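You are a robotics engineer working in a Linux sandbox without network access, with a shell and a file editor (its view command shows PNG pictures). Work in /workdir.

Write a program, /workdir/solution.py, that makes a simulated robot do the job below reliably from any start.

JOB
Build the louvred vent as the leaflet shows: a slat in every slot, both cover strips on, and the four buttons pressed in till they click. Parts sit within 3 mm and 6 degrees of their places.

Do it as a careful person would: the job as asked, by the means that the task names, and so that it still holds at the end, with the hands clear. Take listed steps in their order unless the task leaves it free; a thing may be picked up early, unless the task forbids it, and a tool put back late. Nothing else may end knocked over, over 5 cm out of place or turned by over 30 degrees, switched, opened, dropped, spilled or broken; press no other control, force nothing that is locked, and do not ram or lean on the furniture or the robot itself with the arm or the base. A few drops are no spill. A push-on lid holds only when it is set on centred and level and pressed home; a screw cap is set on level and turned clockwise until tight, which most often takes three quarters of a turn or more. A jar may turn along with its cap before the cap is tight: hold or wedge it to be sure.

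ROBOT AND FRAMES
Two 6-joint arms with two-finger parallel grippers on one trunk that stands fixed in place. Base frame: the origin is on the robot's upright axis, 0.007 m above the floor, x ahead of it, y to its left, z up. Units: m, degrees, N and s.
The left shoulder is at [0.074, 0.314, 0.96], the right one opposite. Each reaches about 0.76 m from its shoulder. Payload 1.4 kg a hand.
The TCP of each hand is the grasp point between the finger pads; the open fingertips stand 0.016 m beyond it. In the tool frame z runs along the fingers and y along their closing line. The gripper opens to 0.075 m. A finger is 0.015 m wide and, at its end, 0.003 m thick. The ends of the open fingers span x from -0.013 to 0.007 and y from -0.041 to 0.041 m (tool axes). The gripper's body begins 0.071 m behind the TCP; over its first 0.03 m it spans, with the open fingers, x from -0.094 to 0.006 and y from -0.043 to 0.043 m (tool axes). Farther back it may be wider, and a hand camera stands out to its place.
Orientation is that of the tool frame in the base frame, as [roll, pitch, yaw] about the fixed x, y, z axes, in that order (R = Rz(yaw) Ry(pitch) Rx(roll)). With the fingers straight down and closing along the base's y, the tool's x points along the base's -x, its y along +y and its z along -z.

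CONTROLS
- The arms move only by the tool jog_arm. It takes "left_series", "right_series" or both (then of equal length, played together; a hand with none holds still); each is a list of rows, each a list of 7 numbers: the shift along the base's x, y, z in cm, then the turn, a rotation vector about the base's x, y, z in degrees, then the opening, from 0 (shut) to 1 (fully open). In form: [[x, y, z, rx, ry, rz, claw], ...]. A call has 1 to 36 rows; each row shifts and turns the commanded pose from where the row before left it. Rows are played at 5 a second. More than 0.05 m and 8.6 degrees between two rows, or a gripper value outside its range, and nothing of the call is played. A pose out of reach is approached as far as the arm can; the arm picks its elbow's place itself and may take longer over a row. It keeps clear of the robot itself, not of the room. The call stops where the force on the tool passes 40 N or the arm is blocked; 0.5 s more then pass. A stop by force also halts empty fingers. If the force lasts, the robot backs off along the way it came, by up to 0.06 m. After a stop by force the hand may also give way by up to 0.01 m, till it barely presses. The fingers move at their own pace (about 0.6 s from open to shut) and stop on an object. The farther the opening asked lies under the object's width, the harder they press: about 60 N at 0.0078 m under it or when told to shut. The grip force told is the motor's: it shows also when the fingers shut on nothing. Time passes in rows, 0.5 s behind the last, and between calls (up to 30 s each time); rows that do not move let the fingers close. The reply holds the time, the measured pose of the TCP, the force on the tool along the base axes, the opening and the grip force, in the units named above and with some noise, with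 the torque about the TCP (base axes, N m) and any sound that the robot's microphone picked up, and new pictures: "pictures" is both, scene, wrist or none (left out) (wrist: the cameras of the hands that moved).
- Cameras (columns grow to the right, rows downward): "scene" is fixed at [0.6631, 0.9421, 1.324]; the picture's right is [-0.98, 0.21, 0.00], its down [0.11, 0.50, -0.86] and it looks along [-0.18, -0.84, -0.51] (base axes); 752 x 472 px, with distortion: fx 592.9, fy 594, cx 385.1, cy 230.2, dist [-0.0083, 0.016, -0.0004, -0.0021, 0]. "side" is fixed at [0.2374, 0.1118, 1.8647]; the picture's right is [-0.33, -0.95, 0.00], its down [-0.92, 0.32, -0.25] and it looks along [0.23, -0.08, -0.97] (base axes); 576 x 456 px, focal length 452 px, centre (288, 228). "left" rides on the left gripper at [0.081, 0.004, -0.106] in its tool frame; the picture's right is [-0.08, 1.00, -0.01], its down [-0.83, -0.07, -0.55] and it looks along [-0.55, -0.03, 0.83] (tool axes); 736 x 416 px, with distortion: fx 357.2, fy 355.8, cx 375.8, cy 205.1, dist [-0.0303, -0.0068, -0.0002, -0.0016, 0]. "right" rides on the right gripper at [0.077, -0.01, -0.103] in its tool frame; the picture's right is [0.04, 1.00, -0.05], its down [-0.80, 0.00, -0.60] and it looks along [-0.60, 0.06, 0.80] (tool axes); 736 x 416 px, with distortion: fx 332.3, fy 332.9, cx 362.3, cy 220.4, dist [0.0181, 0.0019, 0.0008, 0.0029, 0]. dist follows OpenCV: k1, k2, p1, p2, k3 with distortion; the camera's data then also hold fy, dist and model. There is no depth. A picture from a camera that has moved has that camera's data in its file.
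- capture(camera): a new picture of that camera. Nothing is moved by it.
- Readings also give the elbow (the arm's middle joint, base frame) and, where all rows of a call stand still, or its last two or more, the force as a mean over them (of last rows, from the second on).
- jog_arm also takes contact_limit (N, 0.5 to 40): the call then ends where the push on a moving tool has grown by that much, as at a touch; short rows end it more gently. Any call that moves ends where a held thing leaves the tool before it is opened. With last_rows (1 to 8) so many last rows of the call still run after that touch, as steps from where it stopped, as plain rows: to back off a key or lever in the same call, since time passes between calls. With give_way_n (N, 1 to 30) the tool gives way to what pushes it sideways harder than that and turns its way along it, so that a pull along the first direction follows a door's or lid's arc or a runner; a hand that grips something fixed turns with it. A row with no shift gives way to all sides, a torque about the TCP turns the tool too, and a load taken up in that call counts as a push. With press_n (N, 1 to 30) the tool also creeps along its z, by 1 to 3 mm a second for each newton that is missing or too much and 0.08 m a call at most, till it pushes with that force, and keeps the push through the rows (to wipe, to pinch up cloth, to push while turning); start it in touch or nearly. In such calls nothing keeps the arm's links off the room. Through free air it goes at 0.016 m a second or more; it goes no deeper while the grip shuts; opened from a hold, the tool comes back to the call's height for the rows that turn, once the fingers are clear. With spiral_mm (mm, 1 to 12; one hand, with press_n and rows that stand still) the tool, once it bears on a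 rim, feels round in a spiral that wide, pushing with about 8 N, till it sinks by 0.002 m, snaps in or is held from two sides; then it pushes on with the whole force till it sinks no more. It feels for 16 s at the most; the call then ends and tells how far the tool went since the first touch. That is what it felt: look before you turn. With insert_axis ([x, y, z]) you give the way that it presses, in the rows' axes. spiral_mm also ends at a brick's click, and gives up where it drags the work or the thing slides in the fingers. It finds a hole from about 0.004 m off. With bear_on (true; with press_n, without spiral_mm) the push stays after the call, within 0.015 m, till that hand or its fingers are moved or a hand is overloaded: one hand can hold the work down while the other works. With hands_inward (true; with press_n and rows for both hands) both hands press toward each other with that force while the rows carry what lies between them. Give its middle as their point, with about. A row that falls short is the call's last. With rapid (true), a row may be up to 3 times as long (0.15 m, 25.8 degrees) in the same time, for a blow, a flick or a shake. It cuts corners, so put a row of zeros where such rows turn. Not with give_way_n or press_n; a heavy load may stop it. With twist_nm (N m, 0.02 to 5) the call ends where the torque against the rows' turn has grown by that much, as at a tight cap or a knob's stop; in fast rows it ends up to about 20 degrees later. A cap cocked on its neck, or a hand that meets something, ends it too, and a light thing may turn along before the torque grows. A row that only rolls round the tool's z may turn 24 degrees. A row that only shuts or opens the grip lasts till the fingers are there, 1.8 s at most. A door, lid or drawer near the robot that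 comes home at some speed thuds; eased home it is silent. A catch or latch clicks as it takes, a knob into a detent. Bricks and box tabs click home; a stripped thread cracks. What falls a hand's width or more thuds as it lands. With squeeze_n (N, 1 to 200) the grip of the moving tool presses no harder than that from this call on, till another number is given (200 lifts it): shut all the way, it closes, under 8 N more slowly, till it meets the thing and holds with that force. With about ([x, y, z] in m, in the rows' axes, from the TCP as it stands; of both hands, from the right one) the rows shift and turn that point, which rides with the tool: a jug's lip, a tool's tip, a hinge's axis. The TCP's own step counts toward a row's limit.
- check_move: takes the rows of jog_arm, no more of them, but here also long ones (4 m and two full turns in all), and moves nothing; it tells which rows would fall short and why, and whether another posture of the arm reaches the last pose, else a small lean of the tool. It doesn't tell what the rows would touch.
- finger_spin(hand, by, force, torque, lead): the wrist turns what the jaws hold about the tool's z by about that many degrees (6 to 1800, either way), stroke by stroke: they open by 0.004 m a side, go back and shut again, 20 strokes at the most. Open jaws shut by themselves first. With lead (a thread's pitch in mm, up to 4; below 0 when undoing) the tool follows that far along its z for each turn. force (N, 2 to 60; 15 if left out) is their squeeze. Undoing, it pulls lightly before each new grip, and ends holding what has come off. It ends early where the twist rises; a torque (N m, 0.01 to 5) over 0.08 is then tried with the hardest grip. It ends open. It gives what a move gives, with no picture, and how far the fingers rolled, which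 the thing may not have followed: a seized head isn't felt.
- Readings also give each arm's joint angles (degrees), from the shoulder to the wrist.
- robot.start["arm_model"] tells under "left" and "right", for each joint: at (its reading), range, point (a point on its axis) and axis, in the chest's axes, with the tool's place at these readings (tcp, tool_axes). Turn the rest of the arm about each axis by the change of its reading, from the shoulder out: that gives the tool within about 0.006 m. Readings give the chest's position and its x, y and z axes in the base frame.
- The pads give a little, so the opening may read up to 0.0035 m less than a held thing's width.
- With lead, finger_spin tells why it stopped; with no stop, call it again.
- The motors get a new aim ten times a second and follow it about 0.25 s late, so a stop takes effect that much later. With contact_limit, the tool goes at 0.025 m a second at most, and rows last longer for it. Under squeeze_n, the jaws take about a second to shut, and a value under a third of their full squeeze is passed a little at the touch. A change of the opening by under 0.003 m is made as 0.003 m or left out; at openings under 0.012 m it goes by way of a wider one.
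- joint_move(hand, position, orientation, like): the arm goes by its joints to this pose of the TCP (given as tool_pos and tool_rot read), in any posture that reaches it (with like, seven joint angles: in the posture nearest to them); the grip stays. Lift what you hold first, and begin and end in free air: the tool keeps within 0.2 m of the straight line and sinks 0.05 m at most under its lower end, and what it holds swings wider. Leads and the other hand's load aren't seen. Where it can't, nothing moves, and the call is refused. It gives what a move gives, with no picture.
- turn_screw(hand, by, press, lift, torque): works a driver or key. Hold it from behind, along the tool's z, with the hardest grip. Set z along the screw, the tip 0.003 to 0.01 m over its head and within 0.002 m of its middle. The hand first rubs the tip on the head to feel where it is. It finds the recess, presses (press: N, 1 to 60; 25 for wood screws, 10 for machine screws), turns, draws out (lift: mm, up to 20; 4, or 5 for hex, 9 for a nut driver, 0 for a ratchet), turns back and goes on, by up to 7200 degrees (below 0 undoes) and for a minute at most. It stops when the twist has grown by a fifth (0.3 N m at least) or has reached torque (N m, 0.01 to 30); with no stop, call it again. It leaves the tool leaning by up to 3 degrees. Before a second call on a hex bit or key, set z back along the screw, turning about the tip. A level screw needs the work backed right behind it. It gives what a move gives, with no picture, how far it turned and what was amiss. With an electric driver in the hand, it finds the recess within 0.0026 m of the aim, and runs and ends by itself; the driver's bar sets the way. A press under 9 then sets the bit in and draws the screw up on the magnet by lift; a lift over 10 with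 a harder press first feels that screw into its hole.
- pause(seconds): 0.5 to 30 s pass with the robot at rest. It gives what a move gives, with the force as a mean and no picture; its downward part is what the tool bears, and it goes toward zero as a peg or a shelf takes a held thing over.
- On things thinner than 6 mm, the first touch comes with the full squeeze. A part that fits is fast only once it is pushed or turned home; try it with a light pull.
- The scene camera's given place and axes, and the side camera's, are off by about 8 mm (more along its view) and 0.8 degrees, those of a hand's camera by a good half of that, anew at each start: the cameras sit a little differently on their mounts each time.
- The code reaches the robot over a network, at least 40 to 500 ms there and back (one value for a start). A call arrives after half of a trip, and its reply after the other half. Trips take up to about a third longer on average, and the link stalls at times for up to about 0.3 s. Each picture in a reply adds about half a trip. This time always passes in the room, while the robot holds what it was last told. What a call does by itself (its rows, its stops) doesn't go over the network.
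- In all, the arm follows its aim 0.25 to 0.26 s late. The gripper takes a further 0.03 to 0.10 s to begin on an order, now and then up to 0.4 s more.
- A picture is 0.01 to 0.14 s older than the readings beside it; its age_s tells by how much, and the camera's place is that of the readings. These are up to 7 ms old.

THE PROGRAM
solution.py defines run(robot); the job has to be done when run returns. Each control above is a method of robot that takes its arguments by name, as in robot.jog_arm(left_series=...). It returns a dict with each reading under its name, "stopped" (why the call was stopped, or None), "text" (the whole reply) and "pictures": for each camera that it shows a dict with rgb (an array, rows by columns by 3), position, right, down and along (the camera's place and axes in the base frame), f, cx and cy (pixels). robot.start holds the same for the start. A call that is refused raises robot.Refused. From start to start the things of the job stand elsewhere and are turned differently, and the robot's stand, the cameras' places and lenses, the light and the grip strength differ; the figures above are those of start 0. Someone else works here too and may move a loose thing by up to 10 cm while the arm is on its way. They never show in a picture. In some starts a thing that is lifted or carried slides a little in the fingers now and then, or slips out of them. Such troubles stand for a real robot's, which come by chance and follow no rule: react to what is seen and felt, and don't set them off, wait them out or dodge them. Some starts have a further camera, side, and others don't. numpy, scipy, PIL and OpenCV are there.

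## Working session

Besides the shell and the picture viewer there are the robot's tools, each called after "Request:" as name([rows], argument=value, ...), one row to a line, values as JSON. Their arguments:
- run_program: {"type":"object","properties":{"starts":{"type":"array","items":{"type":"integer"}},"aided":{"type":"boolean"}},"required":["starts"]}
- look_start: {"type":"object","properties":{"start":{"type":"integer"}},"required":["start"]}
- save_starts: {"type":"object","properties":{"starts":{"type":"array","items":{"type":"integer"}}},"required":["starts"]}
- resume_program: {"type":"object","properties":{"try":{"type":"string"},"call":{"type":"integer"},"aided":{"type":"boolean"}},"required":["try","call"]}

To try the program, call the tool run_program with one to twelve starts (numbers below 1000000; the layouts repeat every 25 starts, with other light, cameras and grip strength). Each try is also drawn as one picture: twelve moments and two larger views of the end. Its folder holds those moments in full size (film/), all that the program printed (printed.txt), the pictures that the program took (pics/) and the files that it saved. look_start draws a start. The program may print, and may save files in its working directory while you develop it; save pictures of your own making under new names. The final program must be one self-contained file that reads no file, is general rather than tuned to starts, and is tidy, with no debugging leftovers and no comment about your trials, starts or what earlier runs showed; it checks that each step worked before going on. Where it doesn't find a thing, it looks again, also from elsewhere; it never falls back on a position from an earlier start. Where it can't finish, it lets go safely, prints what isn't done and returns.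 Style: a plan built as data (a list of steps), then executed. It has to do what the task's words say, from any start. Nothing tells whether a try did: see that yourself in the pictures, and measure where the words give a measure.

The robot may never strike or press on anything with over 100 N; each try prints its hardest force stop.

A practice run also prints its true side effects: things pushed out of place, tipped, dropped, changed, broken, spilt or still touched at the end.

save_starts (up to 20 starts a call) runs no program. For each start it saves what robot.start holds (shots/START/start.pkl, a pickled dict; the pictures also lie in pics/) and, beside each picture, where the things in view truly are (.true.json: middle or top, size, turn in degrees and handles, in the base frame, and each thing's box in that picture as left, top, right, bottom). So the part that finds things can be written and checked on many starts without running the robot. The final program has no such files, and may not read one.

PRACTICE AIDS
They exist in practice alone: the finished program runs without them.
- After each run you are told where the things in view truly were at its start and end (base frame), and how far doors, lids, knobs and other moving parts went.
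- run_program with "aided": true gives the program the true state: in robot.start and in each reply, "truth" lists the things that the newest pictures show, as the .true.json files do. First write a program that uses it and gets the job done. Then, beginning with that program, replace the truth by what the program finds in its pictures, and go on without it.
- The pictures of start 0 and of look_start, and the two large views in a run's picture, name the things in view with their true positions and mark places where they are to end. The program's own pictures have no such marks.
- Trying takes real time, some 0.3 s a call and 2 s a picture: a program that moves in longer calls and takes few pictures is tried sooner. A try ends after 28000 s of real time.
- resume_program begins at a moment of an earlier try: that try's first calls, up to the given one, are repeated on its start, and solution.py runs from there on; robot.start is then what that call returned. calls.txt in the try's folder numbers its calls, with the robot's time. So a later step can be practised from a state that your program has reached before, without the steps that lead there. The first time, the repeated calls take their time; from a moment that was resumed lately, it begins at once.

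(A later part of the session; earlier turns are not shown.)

```bash
cd /workdir && ls -la . dev dev/src runs && cat dev/src/a_head.py dev/src/b_solids.py dev/src/c_parts.py
```

```text
.:
total 60
drwxr-xr-x  7 agent agent  4096 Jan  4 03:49 .
drwxr-xr-x 22 root  root   4096 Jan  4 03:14 ..
drwxr-xr-x  3 agent agent  4096 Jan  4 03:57 dev
drwxr-xr-x  2 agent agent  4096 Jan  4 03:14 pics
drwxr-xr-x 12 agent agent  4096 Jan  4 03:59 runs
drwxr-xr-x 27 agent agent  4096 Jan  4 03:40 shots
-rw-r--r--  1 agent agent 27601 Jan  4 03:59 solution.py
drwxr-xr-x  3 agent agent  4096 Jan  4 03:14 start0

dev:
total 48
drwxr-xr-x 3 agent agent 4096 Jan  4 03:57 .
drwxr-xr-x 7 agent agent 4096 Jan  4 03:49 ..
-rw-r--r-- 1 agent agent 1054 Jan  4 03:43 base0.py
-rw-r--r-- 1 agent agent  282 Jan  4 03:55 build.py
-rw-r--r-- 1 agent agent 6289 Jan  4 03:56 geo.py
-rw-r--r-- 1 agent agent 4706 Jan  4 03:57 geo1.pkl
-rw-r--r-- 1 agent agent 2715 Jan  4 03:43 kin.py
-rw-r--r-- 1 agent agent 1201 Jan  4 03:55 lib.py
-rw-r--r-- 1 agent agent  587 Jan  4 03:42 mont.py
drwxr-xr-x 2 agent agent 4096 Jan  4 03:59 src

dev/src:
total 40
drwxr-xr-x 2 agent agent  4096 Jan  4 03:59 .
drwxr-xr-x 3 agent agent  4096 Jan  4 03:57 ..
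-rw-r--r-- 1 agent agent  1787 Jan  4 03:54 a_head.py
-rw-r--r-- 1 agent agent  4590 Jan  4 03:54 b_solids.py
-rw-r--r-- 1 agent agent  4037 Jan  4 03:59 c_parts.py
-rw-r--r-- 1 agent agent 10736 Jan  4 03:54 d_vision.py
-rw-r--r-- 1 agent agent  3908 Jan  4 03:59 e_arm.py

runs:
total 48
drwxr-xr-x 12 agent agent 4096 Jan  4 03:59 .
drwxr-xr-x  7 agent agent 4096 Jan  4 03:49 ..
drwxr-xr-x  3 agent agent 4096 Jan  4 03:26 002_start1
drwxr-xr-x  4 agent agent 4096 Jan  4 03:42 004_start5
drwxr-xr-x  5 agent agent 4096 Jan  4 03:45 005_start5
drwxr-xr-x  4 agent agent 4096 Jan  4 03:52 006_start5
drwxr-xr-x  4 agent agent 4096 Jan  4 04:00 007_start0
drwxr-xr-x  4 agent agent 4096 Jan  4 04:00 007_start10
drwxr-xr-x  4 agent agent 4096 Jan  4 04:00 007_start19
drwxr-xr-x  4 agent agent 4096 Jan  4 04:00 007_start2
drwxr-xr-x  4 agent agent 4096 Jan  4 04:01 007_start5
drwxr-xr-x  4 agent agent 4096 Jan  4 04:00 007_start7
"""Builds the louvred vent: seven slats, two cover strips, four buttons.

All places are measured with the hand cameras by fitting solid models of the
parts to the edges in the pictures. The arms are soft, so every part is led
home by touch, with light pushes against the faces that guide it.
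"""
import cv2
import numpy as np
from scipy.spatial import ConvexHull
from scipy.spatial.transform import Rotation

MM = 0.001
DEG = np.pi / 180
X, Y, Z = np.eye(3)


# ---------------------------------------------------------------- poses

def unit(v):
    return v / np.linalg.norm(v, axis=-1, keepdims=True)


def rot(vector):
    return cv2.Rodrigues(np.asarray(vector, float))[0]


def rotvec(matrix):
    return Rotation.from_matrix(matrix).as_rotvec()


def pose(position=(0, 0, 0), rotation=None):
    t = np.eye(4)
    t[:3, 3] = position
    if rotation is not None:
        t[:3, :3] = rotation
    return t


def inv(t):
    return pose(-t[:3, :3].T @ t[:3, 3], t[:3, :3].T)


def carry(t, points):
    return np.asarray(points, float) @ t[:3, :3].T + t[:3, 3]


def nudge(t, twist):
    """The pose shifted by twist[:3] and turned in place by twist[3:]."""
    return pose(t[:3, 3] + twist[:3], rot(twist[3:]) @ t[:3, :3])


def offset(t, origin):
    """The twist that nudges origin to t."""
    return np.r_[t[:3, 3] - origin[:3, 3], rotvec(t[:3, :3] @ origin[:3, :3].T)]


def cross_matrix(v):
    return np.array([[0, -v[2], v[1]], [v[2], 0, -v[0]], [-v[1], v[0], 0]])


def spread(shift_mm, turn_deg, axes=None):
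    """Covariance of a twist from its deviations along and about three axes."""
    s = np.r_[np.ones(3) * shift_mm * MM, np.ones(3) * turn_deg * DEG]
    both = np.kron(np.eye(2), np.eye(3) if axes is None else axes)
    return both @ np.diag(s ** 2) @ both.T


# ---------------------------------------------------------------- solid models

NOTHING, BOARD, RED, PALE, BEECH, HOLE, TABLE, ROBOT = range(8)

# Usual look of each material: log brightness, log red/green, log green/blue.
LOOKS = np.array([[0, 0, 0], [0.0, 0.20, 0.08], [0.2, 0.68, 0.06], [0.75, 0.19, 0.36],
                  [0.8, 0.32, 0.26], [-0.6, 0.5, 0.05], [0.9, 0.16, 0.4], [-0.2, 0.05, -0.05]])


class Solid:
    """A convex piece, given by its corners in mm."""

    def __init__(self, corners, material, rounded=False):
        self.corners = np.array(corners, float) * MM
        self.material = material
        hull = ConvexHull(self.corners)
        _, first, face = np.unique(np.round(hull.equations, 5) + 0.0, axis=0,
                                   return_index=True, return_inverse=True)
        self.planes = hull.equations[first]
        self.edges = []
        for i, (simplex, neighbours) in enumerate(zip(hull.simplices, hull.neighbors)):
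            for k, j in enumerate(neighbours):
                a, b = self.planes[face[i], :3], self.planes[face[j], :3]
                if i < j and a @ b < 0.99999 and material not in (ROBOT, TABLE):
                    ends = self.corners[np.delete(simplex, k)]
                    self.edges.append((*ends, a, b, rounded and a @ b > 0.6))


def box(xs, ys, zs, material):
    return Solid([(x, y, z) for x in xs for y in ys for z in zs], material)


def lathe(x, y, profile, material, sides=16):
    """A turned piece about an upright axis; profile lists (radius, height)."""
    angles = np.arange(sides) * 2 * np.pi / sides
    return Solid([(x + r * np.cos(a), y + r * np.sin(a), z) for r, z in profile for a in angles],
                 material, rounded=True)


def hole(x, y, z, radius):
    return lathe(x, y, [(radius, z - 0.03), (radius, z + 0.03)], HOLE)


def clipped(polygon, *limits):
    """The part of a convex polygon where normal . point <= level for all limits."""
    for normal, level in limits:
        points, polygon = np.array(polygon, float), []
        for p, q in zip(points, np.roll(points, -1, axis=0)):
            a, b = p @ normal - level, q @ normal - level
            if a <= 0:
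                polygon.append(p)
            if a * b < 0:
                polygon.append(p + (q - p) * a / (a - b))
    return polygon


class Shape:
    """Solids that move together, with points along their edges."""

    def __init__(self, solids, spacing=2 * MM):
        self.solids = solids
        rows = []
        for solid in solids:
            for p, q, a, b, soft in solid.edges:
                length = np.linalg.norm(q - p)
                count = max(1, int(round(length / spacing)))
                rows += [np.r_[p + (q - p) * (i + 0.5) / count, (q - p) / count, a, b, soft]
                         for i in range(count)]
        rows = np.array(rows).reshape(-1, 13)
        self.points, self.steps, self.side_a, self.side_b = np.split(rows[:, :12], 4, axis=1)
        self.soft = rows[:, 12] > 0


class Body:
    """A shape at a place; with a covariance, the fit may move it."""

    def __init__(self, shape, place=None, covariance=None):
        self.shape = shape
        self.place = np.eye(4) if place is None else place
        self.covariance = covariance


def cast(bodies, eye, rays):
    """First hits of unit rays: distance, material, normal and index of the body."""
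    count = len(rays)
    depth = np.full(count, 9.0)
    material = np.zeros(count, int)
    normal = np.zeros((count, 3))
    owner = np.full(count, -1)
    for index, body in enumerate(bodies):
        turn = body.place[:3, :3]
        origin, local = carry(inv(body.place), eye), rays @ turn
        for solid in body.shape.solids:
            towards = unit(solid.corners - origin)
            axis = unit(towards.mean(axis=0))
            cone = (towards @ axis).min()
            near = np.flatnonzero(local @ axis >= cone) if cone > 0 else np.arange(count)
            if not len(near):
                continue
            slope = local[near] @ solid.planes[:, :3].T + 1e-12
            t = -(solid.planes[:, :3] @ origin + solid.planes[:, 3]) / slope
            entries = np.where(slope < 0, t, -9)
            entry = entries.max(axis=1)
            hit = (entry <= np.where(slope > 0, t, 9).min(axis=1)) & (entry > 0) & (entry < depth[near])
            near = near[hit]
            depth[near], material[near], owner[near] = entry[hit], solid.material, index
            normal[near] = solid.planes[entries[hit].argmax(axis=1), :3] @ turn.T
    return depth, material, normal, owner


# ---------------------------------------------------------------- the kit
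# Sizes in mm. The jig's axes: origin on the board under the frame's middle,
# x along the slats away from the robot, y to the left, z up.

PIXEL_CENTRE = 0.5
FRAME_TOP = 41.8
SLOT_ANGLE = 49.5 * DEG
SLOT_DOWN = np.array([0, np.cos(SLOT_ANGLE), -np.sin(SLOT_ANGLE)])
SLOT_FACE = np.array([0, np.sin(SLOT_ANGLE), np.cos(SLOT_ANGLE)])
SLOT_MIDDLES = [np.array([0, 32.0 * k - 0.2, 22.7]) for k in range(-3, 4)]
SLAT_SIZE = np.array([148.6, 6.4, 41.4])
STRIP_SIZE = np.array([29.8, 276.0, 9.6])
RAIL_X, PIN_Y, BUTTON_Y = 82.0, 55.0, 118.0
BUTTON_STEM = 19.0


def frame_solids():
    face, down = SLOT_FACE[1:], SLOT_DOWN[1:]
    outline = [(-138, 0), (138, 0), (138, FRAME_TOP), (-138, FRAME_TOP)]
    walls = [middle[1:] @ face for middle in SLOT_MIDDLES] + [1e3]
    teeth = [clipped(outline, (face, walls[0] - 3.85))]
    for k, middle in enumerate(SLOT_MIDDLES):
        lower, upper = walls[k] - 3.85, walls[k] + 3.85
        lip = (upper - FRAME_TOP * face[1]) / face[0] + 2.3
        teeth.append(clipped(outline, (-face, -upper), (face, walls[k + 1] - 3.85), ((-1, 0), -lip)))
        teeth.append(clipped(outline, (face, upper), (-face, -lower), (-down, -(middle[1:] @ down + 21))))
    solids = []
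    for s in (-1, 1):
        solids.append(box((s * 75.1, s * 95), (-138, 138), (0, FRAME_TOP), RED))
        solids.append(box((-67.1, 67.1), (s * 118.2, s * 138), (0, FRAME_TOP), RED))
        solids += [Solid([(s * x, y, z) for x in (67.1, 75.1) for y, z in tooth], RED) for tooth in teeth]
        for t in (-1, 1):
            solids.append(hole(s * RAIL_X, t * BUTTON_Y, FRAME_TOP, 4.3))
            pin = [(3, FRAME_TOP), (3, FRAME_TOP + 5.3), (1.2, FRAME_TOP + 9.3)]
            solids.append(lathe(s * RAIL_X, t * PIN_Y, pin, BEECH, 12))
    return solids


def jig_solids():
    solids = [box((-170, 149.5), (-400, 400), (-20, 0), BOARD),
              box((-260, 260), (-480, 480), (-40, -20), TABLE),
              box((-99.5, 79.5), (-366, -338.6), (0, 24), PALE)]
    for s in (-1, 1):
        solids += [box((s * 69.8, s * 107.5), (t * 112.8, t * 150.5), (0, 7.8), PALE) for t in (-1, 1)]
        solids.append(box((s * 43.1, s * 56.9), (167.5, 388.5), (0, 19.4), PALE))
        solids.append(box((s * 90 - 15, s * 90 - 5), (-295, -178), (0, 7.8), PALE))
    return solids


def strip_solids():
    x, y, z = STRIP_SIZE / 2
    return [box((-x, x), (-y, y), (-z, z), RED)] + [
        hole(0, t * along, s * z, radius) for s in (-1, 1) for t in (-1, 1)
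        for along, radius in ((BUTTON_Y, 4.55), (PIN_Y, 3.3))]


def button_solids():
    """A button about the middle of its head, stem down."""
    head = [(8.2 * np.cos(a), 8.2 * np.sin(a)) for a in np.radians([-40, -20, 0, 20, 40, 60, 80])]
    stem = [(4, -5), (4, -22), (2.5, -25)]
    return [lathe(0, 0, head, BEECH, 20), lathe(0, 0, stem, BEECH, 12)]


def gripper_solids(gap):
    """The gripper in the tool's axes, a little larger than it is."""
    solids = [box((-96, 10), (-48, 48), (-130, -65), ROBOT), box((-78, -10), (-34, 34), (-250, -130), ROBOT),
              box((62, 104), (-28, 28), (-150, -112), ROBOT)]
    tip = [(x, y, 19) for x in (-15, 10) for y in (-3, 4)]
    waist = [(x, y, -18) for x in (-48, 10) for y in (-3, 10.5)]
    root = [(x, y, z) for x, z in ((11, -50), (-80, -50), (11, -72), (-96, -72)) for y in (-3, 28)]
    for s in (-1, 1):
        solids += [Solid([(x, s * (gap / MM / 2 + y), z) for x, y, z in part], ROBOT)
                   for part in (tip + waist, waist + root)]
    return solids


FRAME = Shape(frame_solids())
JIG = Shape(jig_solids())
SLAT = Shape([box(*np.outer(SLAT_SIZE / 2, (-1, 1)), PALE)])
STRIP = Shape(strip_solids())
BUTTON = Shape(button_solids(), 1 * MM)

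RACK_PLACES = [pose(np.array([0, 182.2 + 32 * k, 26.8]) * MM) for k in range(7)]
SLOT_PLACES = [pose(middle * MM, np.c_[X, SLOT_FACE, -SLOT_DOWN]) for middle in SLOT_MIDDLES]
BLOCK_PLACES = [pose(np.array([x, -352.3, 29]) * MM) for x in (-85, -35, 15, 65)]
```

```bash
cd /workdir && cat dev/src/d_vision.py dev/src/e_arm.py dev/lib.py dev/build.py /tmp/t1.py
```

```text
# ---------------------------------------------------------------- pictures

def looks_of(rgb):
    r, g, b = np.moveaxis(np.asarray(rgb, np.float32) + 6, -1, 0)
    return np.stack([np.log(r + g + b), np.log(r / g), np.log(g / b)], axis=-1)


def camera_pose(picture):
    axes = np.array([picture["right"], picture["down"], picture["along"]]).T
    return pose(picture["position"], Rotation.from_matrix(axes).as_matrix())


class View:
    """A picture, the place of its camera, and the robot's parts that hide some of it."""

    def __init__(self, picture, place, covariance=None, screens=()):
        self.image = cv2.GaussianBlur(picture["rgb"].astype(np.float32), (0, 0), 0.6)
        self.focal = np.array([picture["f"], picture.get("fy", picture["f"])])
        self.centre = np.array([picture["cx"], picture["cy"]]) - PIXEL_CENTRE
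        self.dist = np.array(picture.get("dist", np.zeros(5)), float)
        self.size = np.array(self.image.shape[1::-1])
        self.place, self.covariance = place, covariance
        self.screens = list(screens)

    def project(self, points):
        """Pixels of points; those behind or far beside the camera land outside."""
        local = (np.asarray(points) - self.place[:3, 3]) @ self.place[:3, :3]
        x, y = np.moveaxis(np.clip(local[..., :2] / np.maximum(local[..., 2:], 1e-4), -1.5, 1.5), -1, 0)
        k1, k2, p1, p2, k3 = self.dist
        r = np.minimum(x * x + y * y, 2.0)
        gain = 1 + r * (k1 + r * (k2 + r * k3))
        bent = np.stack([x * gain + 2 * p1 * x * y + p2 * (r + 2 * x * x),
                         y * gain + p1 * (r + 2 * y * y) + 2 * p2 * x * y], axis=-1)
        return np.where(local[..., 2:] > 0.01, bent * self.focal + self.centre, -1e3)

    def rays(self, pixels):
        flat = (np.asarray(pixels, float).reshape(-1, 1, 2) - self.centre) / self.focal
        flat = cv2.undistortPoints(flat, np.eye(3), self.dist)[:, 0]
        return unit(np.c_[flat, np.ones(len(flat))]) @ self.place[:3, :3].T

    def inside(self, pixels, margin=3):
        return np.all((pixels >= margin) & (pixels <= self.size - 1 - margin), axis=-1)

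    def colours(self, pixels):
        grid = np.asarray(pixels, np.float32)
        flat = grid.reshape(len(grid), -1, 2)
        seen = cv2.remap(self.image, flat, None, cv2.INTER_LINEAR, borderMode=cv2.BORDER_REPLICATE)
        return seen.reshape(grid.shape[:-1] + (3,))

    def trace(self, bodies, rays):
        screens = [Body(s.shape, self.place @ s.place) for s in self.screens]
        return cast(list(bodies) + screens, self.place[:3, 3], rays)


class Edges:
    """The models' edges that a view should show, and the steps of colour found across them."""

    def __init__(self, view, bodies, reach):
        self.view, self.reach = view, reach
        eye = view.place[:3, 3]
        parts = [self.facing(view, body, index) for index, body in enumerate(bodies)]
        local, points, across, owner = (np.concatenate(p) for p in zip(*parts))
        self.count = len(points)
        if not self.count:
            return
        pixels = view.project(points)
        probes = np.concatenate([pixels + across * s for s in (-1.0, 1.0, -3.0, 3.0)])
        rays = np.concatenate([unit(points - eye), view.rays(probes)])
        depth, material, normal, _ = (a.reshape((5, len(points)) + a.shape[1:])
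                                      for a in view.trace(bodies, rays))
        clear = depth[0] > np.linalg.norm(points - eye, axis=1) - 0.5 * MM
        differs = (material[1] != material[2]) | (np.sum(normal[1] * normal[2], axis=1) < 0.75)
        plain = (material[1] == material[3]) & (material[2] == material[4])
        known = np.all((material[1:] != NOTHING) & (material[1:] != ROBOT), axis=0)
        keep = clear & differs & plain & known
        self.local, self.owner, self.across = local[keep], owner[keep], across[keep]
        self.pixels, self.materials = pixels[keep], material[1:3, keep]
        self.count = int(keep.sum())
        if self.count:
            self.search()

    @staticmethod
    def facing(view, body, index):
        shape = body.shape
        sight = carry(inv(body.place), view.place[:3, 3]) - shape.points
        a, b = np.sum(sight * shape.side_a, axis=1) > 0, np.sum(sight * shape.side_b, axis=1) > 0
        front = np.flatnonzero(np.where(shape.soft, a != b, a | b))
        pixels = view.project(carry(body.place, shape.points[front]))
        step = view.project(carry(body.place, (shape.points + shape.steps)[front])) - pixels
        length = np.linalg.norm(step, axis=1)
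        keep = view.inside(pixels, 5) & (front * 0.618034 % 1 < length / 4) & (length < 100)
        local = shape.points[front[keep]]
        across = step[keep, ::-1] * [-1, 1] / length[keep, None]
        return local, carry(body.place, local), across, np.full(len(local), index)

    def search(self):
        """Scores every offset across each edge by how well its step of colour fits."""
        steps = np.arange(-self.reach - 3, self.reach + 4)
        line = self.pixels[:, None] + steps[:, None] * self.across[:, None]
        along = 1.3 * self.across[:, None, ::-1] * [1, -1]
        profile = sum(self.view.colours(line + along * t) for t in (-1, 0, 1)) / 3
        slope = np.linalg.norm(profile[:, 2:] - profile[:, :-2], axis=2)[:, 1:-1]
        before, here, after = slope[:, :-2], slope[:, 1:-1], slope[:, 2:]
        one, other = (profile[:, :-6] + profile[:, 1:-5]) / 2, (profile[:, 6:] + profile[:, 5:-1]) / 2
        change = looks_of(other) - looks_of(one)
        wanted = (LOOKS[self.materials[1]] - LOOKS[self.materials[0]])[:, None]
        misfit = (change - wanted) / (np.array([0.5, 0.11, 0.12]) + 0.25 * np.abs(wanted))
        contrast = here / (0.05 * (one + other).mean(axis=2) + 4)
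        score = np.exp(-0.5 * np.sum(misfit ** 2, axis=2)) * contrast ** 2 / (1 + contrast ** 2)
        score *= (here >= before) & (here > after) & self.view.inside(line[:, 3:-3], 1)
        score *= np.where(self.materials[0] == self.materials[1], 0.6, 1.0)[:, None]
        fine = 0.5 * (before - after) / np.minimum(before - 2 * here + after, -1e-6)
        best = np.argsort(-score, axis=1)[:, :5]
        self.profile = score
        self.scores = np.take_along_axis(score, best, axis=1)
        self.offsets = np.take_along_axis(steps[3:-3] + np.clip(fine, -0.5, 0.5), best, axis=1)

    def compare(self, bodies, sigma):
        """Weights, pixel errors, and the pixel motion for a shift of each edge point."""
        view = self.view
        points = np.empty_like(self.local)
        for index, body in enumerate(bodies):
            mine = self.owner == index
            points[mine] = carry(body.place, self.local[mine])
        moved = np.sum((view.project(points) - self.pixels) * self.across, axis=1)
        errors = self.offsets - moved[:, None]
        belief = self.scores * np.exp(-0.5 * (errors / sigma) ** 2)
        total = belief.sum(axis=1)
        error = np.sum(belief * errors, axis=1) / (total + 1e-9)
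        local = (points - view.place[:3, 3]) @ view.place[:3, :3]
        side = self.across * view.focal / local[:, 2:]
        motion = np.c_[side, -np.sum(side * local[:, :2], axis=1) / local[:, 2]] @ view.place[:3, :3].T
        return total / (total + 0.12), error, points, motion


class Fit:
    """Moves the views and bodies that have a covariance until the edges agree."""

    def __init__(self, views, bodies, reaches=(10, 5, 3), priors=None):
        self.views, self.bodies = views, bodies
        self.free = [v for v in views + bodies if v.covariance is not None]
        self.priors = priors or [v.place for v in self.free]
        for reach in reaches:
            self.edges = [e for e in (Edges(view, bodies, reach) for view in views) if e.count]
            for sigma in np.geomspace(reach * 0.5, max(0.7, reach * 0.15), 7):
                self.step(sigma)

    def step(self, sigma):
        size = 6 * len(self.free)
        normal, pull = np.zeros((size, size)), np.zeros(size)
        for edges in self.edges:
            weight, error, points, motion = edges.compare(self.bodies, sigma)
            rows = np.zeros((edges.count, size))
            for i, item in enumerate(self.free):
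                sign = -1.0 if item is edges.view else (
                    (edges.owner == self.bodies.index(item))[:, None] if item in self.bodies else 0.0)
                rows[:, 6 * i:6 * i + 6] = sign * np.c_[motion, np.cross(points - item.place[:3, 3], motion)]
            weight = weight / (1.5 + 0.4 * sigma) ** 2
            normal += rows.T @ (rows * weight[:, None])
            pull += rows.T @ (weight * error)
        self.information = normal.copy()
        for i, (item, prior) in enumerate(zip(self.free, self.priors)):
            part = slice(6 * i, 6 * i + 6)
            firmness = np.linalg.inv(item.covariance)
            normal[part, part] += firmness
            pull[part] += firmness @ offset(prior, item.place)
        self.covariance = np.linalg.inv(normal)
        for item, twist in zip(self.free, (self.covariance @ pull).reshape(-1, 6)):
            item.place = nudge(item.place, twist)

    def uncertainty(self, item):
        i = 6 * self.free.index(item)
        return self.covariance[i:i + 6, i:i + 6]

    def support(self, body=None, view=None):
        """How many edge points should show, and the share of them that was found."""
        found = [np.zeros(0)]
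        for edges in self.edges:
            if view in (None, edges.view):
                weight = edges.compare(self.bodies, 1.0)[0]
                found.append(weight if body is None else weight[edges.owner == self.bodies.index(body)])
        found = np.concatenate(found)
        return len(found), found.sum() / max(1, len(found))


def swing_onto_edges(view, bodies, reach):
    """Turns a badly known camera in place to where most edges are met."""
    edges = Edges(view, bodies, reach + 12)
    if edges.count < 30:
        return
    _, _, points, motion = edges.compare(bodies, 1.0)
    rate = -np.cross(points - view.place[:3, 3], motion) @ view.place[:3, :3]
    width = reach / 12 + 1
    score = cv2.GaussianBlur(edges.profile.astype(np.float32), (0, 0), sigmaX=width, sigmaY=0.01)
    score = np.pad(score - score.mean(axis=1, keepdims=True), ((0, 0), (1, 1)))
    pans = np.linspace(-reach, reach, 21) / view.focal[0]
    turns = np.stack(np.meshgrid(pans, pans, pans[::4] * 0.8), axis=-1).reshape(-1, 3)
    some = np.arange(0, edges.count, 1 + edges.count // 700)
    column = np.clip(np.rint(turns @ rate[some].T).astype(int) + edges.reach + 1, 0, score.shape[1] - 1)
    best = turns[score[some, column].sum(axis=1).argmax()]
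    view.place = view.place @ pose(rotation=rot(best))


# ---------------------------------------------------------------- arms

JOINTS = [0, 1, 3, 4, 5, 6]
FULL_GAP = 0.075
SLACK = np.array([0.2, 0.45, 0.45, 0.4, 0.25, 0.2]) * DEG
STIFFNESS = np.array([80.0, 80.0, 80.0, 40.0, 20.0, 20.0])
DOWN = np.diag([-1.0, 1.0, -1.0])


class Arm:
    """One arm's kinematics, its readings, and what it was last told."""

    def __init__(self, name, start):
        self.name = name
        model = start["arm_model"][name]
        chest = pose(start["chest position"], Rotation.from_matrix(np.array(start["chest axes"]).T).as_matrix())
        self.rest = np.radians(model["at"])[JOINTS]
        self.limits = np.radians(model["range"])[JOINTS]
        self.points = carry(chest, np.array(model["point"])[JOINTS])
        self.axes = unit(np.array(model["axis"])[JOINTS]) @ chest[:3, :3].T
        self.rest_tool = chest @ pose(model["tcp"], Rotation.from_matrix(np.array(model["tool_axes"]).T).as_matrix())
        self.read(start)
        self.aim = self.joints.copy()
        self.lag = np.zeros(6)
        self.claw = min(1.0, self.gap / FULL_GAP)

    def read(self, reply):
        turn = Rotation.from_euler("xyz", reply[self.name + "_tool_rot"], degrees=True).as_matrix()
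        self.tool = pose(reply[self.name + "_tool_pos"], turn)
        self.joints = self.solve(self.tool, np.radians(reply[self.name + "_joint angles"])[JOINTS], -5 * DEG)[0]
        self.gap = reply[self.name + "_finger_gap"]
        self.force = np.array(reply.get(self.name + "_mean force", reply[self.name + "_ft_force"]), float)

    def chain(self, joints):
        """The tool's pose, and a point and the direction of each joint's axis."""
        link, points, axes = np.eye(4), [], []
        for point, axis, angle in zip(self.points, self.axes, joints - self.rest):
            points.append(carry(link, point))
            axes.append(link[:3, :3] @ axis)
            turn = rot(axis * angle)
            link = link @ pose(point - turn @ point, turn)
        return link @ self.rest_tool, np.array(points), np.array(axes)

    def forward(self, joints):
        return self.chain(joints)[0]

    def jacobian(self, joints):
        tool, points, axes = self.chain(joints)
        return tool, np.c_[np.cross(axes, tool[:3, 3] - points), axes].T

    def solve(self, tool, joints, margin=1 * DEG):
        """The joints nearest to reaching a pose, and by how much they miss it."""
        scale = np.array([1, 1, 1, 0.2, 0.2, 0.2])
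        for _ in range(40):
            here, jacobian = self.jacobian(joints)
            error = offset(tool, here) * scale
            if np.linalg.norm(error) < 1e-5:
                break
            jacobian = jacobian * scale[:, None]
            step = np.linalg.solve(jacobian.T @ jacobian + 1e-5 * np.eye(6), jacobian.T @ error)
            step *= min(1, 0.4 / np.abs(step).max())
            joints = np.clip(joints + step, self.limits[:, 0] + margin, self.limits[:, 1] - margin)
        return joints, np.linalg.norm(error)

    def rows_to(self, joints, claw, pace):
        """Rows that lead the aim to these joints, starting and ending gently."""
        marks = [self.forward(self.aim + (joints - self.aim) * s) for s in np.linspace(0, 1, 7)]
        moves = np.array([offset(b, a) for a, b in zip(marks, marks[1:])])
        need = 6 * max(np.linalg.norm(moves[:, :3], axis=1).max() / (0.04 * pace),
                       np.linalg.norm(moves[:, 3:], axis=1).max() / (7.5 * DEG * pace))
        count = int(np.ceil(need + 1e-9))
        shares = np.ones(count) if count < 3 else np.r_[0.35, 0.7, np.ones(count - 2), 0.65, 0.3]
        marks = [self.forward(self.aim + (joints - self.aim) * s) for s in np.r_[0, np.cumsum(shares) / shares.sum()]]
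        self.aim = joints
        rows = [np.r_[offset(b, a) * np.repeat([100, 1 / DEG], 3), claw] for a, b in zip(marks, marks[1:])]
        return [row.tolist() for row in rows]

import sys,pickle,glob,json,time,os
sys.path.insert(0,'/workdir/dev')
import build
open('/tmp/sol_%d.py'%os.getpid(),'w').write(build.text())
exec(compile(build.text(),'/tmp/sol_%d.py'%os.getpid(),'exec'))
from mont import mont
from PIL import Image
np.set_printoptions(suppress=True,linewidth=200,precision=2)
def tool_of(r,h): return pose(r[h+'_tool_pos'],Rotation.from_euler('xyz',r[h+'_tool_rot'],degrees=True).as_matrix())
def show(t): return np.r_[t[:3]*1000,t[3:]/DEG].round(2)
def draw(view,bodies,scale=1.5,screens=True,dots=True,gamma=.75):
    im=cv2.resize((255*np.clip(view.image/230,0,1)**gamma).astype('u1'),None,fx=scale,fy=scale,interpolation=cv2.INTER_CUBIC)
    if screens and view.screens:
        g=np.stack(np.meshgrid(np.arange(0,view.size[0],5),np.arange(0,view.size[1],5)),-1).reshape(-1,2)
        m=view.trace([],view.rays(g))[1]
        for p in g[m==ROBOT]: im[int(p[1]*scale),int(p[0]*scale)]=(0,200,255)
    e=Edges(view,bodies,3)
    if e.count and dots:
        w=e.compare(bodies,1.0)[0]
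        for p,x in zip(e.pixels,w):
            cv2.circle(im,tuple(np.rint(((p+.5)*scale-.5)*8).astype(int)),7,(0,255,0) if x>.4 else (255,0,255),-1,cv2.LINE_AA,3)
    return im
import glob,sys
def text(extra=None):
    t=''.join(open(f).read() for f in sorted(glob.glob('/workdir/dev/src/*.py')))
    if extra:
        for e in extra: t+='\n'+open(e).read()
    return t
if __name__=='__main__':
    open('/workdir/solution.py','w').write(text(sys.argv[1:]))
import pickle
def run(robot):
    A={h:Arm(h,robot.start) for h in('left','right')}
    tr=robot.start['truth'];sl=[t for t in tr if 'slat' in t['name']];bt=[t for t in tr if 'button' in t['name']]
    a=np.mean([t['centre'] for t in sl],0);b=np.mean([t['centre'] for t in bt],0)
    yaw=np.arctan2(-(a-b)[0],(a-b)[1])-np.arctan2(-10,630.5)
    F=pose(a-rot(Z*yaw)@[0,.2782,.0268],rot(Z*yaw))
    log=[]
    def call(arm,rows,pic='none'):
        for i in range(0,len(rows),36):
            r=robot.jog_arm(**{arm.name+'_series':rows[i:i+36]},pictures=pic if i+36>=len(rows) else 'none')
        for x in A.values(): x.read(r)
        r['aim']=arm.aim.copy();r['h']=arm.name;r['F']=F;log.append(r)
        if r['stopped'] or 'reach' in r['text']: print(r['text'])
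        return r
    def O(yaw=0,pitch=0,roll=0): return rot(X*roll*DEG)@rot(Z*yaw*DEG)@rot(-Y*pitch*DEG)@DOWN
    def go(h,p,R,pic='wrist',claw=1,base=False):
        arm=A[h];T=pose(p,R) if base else F@pose(p,R)
        q,e=arm.solve(T,arm.joints,3*DEG)
        if e>.03: print('skip',h,p,e);return
        return call(arm,arm.rows_to(q,claw,1)+[[0]*6+[claw]],pic)
    go('left',[.37,.17,.97],O(-10,5),base=True)
    go('left',[-.02,.37,.10],O(0,22))
    go('left',[-.02,.28,.10],O(0,22))
    go('left',[-.02,.19,.10],O(0,28))
    go('left',[-.05,.15,.16],O(-90,25))
    go('left',[-.07,.08,.15],O(-70,35))
    go('left',[-.08,.12,.10],O(-20,15))
    go('left',[.08,.12,.11],O(-20,38))
    go('left',[-.10,.10,.2],O(0,15,-40))
    go('left',[.3,.42,.98],O(0,5),'none',base=True)
    go('right',[.37,-.17,.97],O(10,5),base=True)
    go('right',[-.01,-.24,.10],O(0,20))
    go('right',[-.08,-.35,.09],O(0,10))
    go('right',[.06,-.35,.09],O(0,35))
    go('right',[-.01,-.14,.11],O(0,15,40))
    go('right',[-.01,.05,.11],O(0,25,40))
    go('right',[-.08,-.02,.13],O(90,25))
    go('right',[-.08,-.12,.11],O(20,15))
    go('right',[.08,-.12,.11],O(20,38))
    pickle.dump((robot.start,log),open('log.pkl','wb'))
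    if abs(F[1,3]+.018)<.003:
        for R in (O(0,20),O(20,20,30)):
            go('right',[-.0,-.03,.1],R,'none',0)
            go('right',[-.0,-.03,.024],R,'none',0)
            arm=A['right']
            for i in range(10):
                q,e=arm.solve(nudge(arm.forward(arm.aim),np.r_[0,0,-.005,0,0,0]),arm.aim)
                r=call(arm,arm.rows_to(q,0,.2)+[[0]*7]*3);r['press']=1
                if np.linalg.norm(arm.force)>25 or r['stopped']: break
            go('right',[-.0,-.03,.1],R,'none',0)
    pickle.dump((robot.start,log),open('log.pkl','wb'))
```

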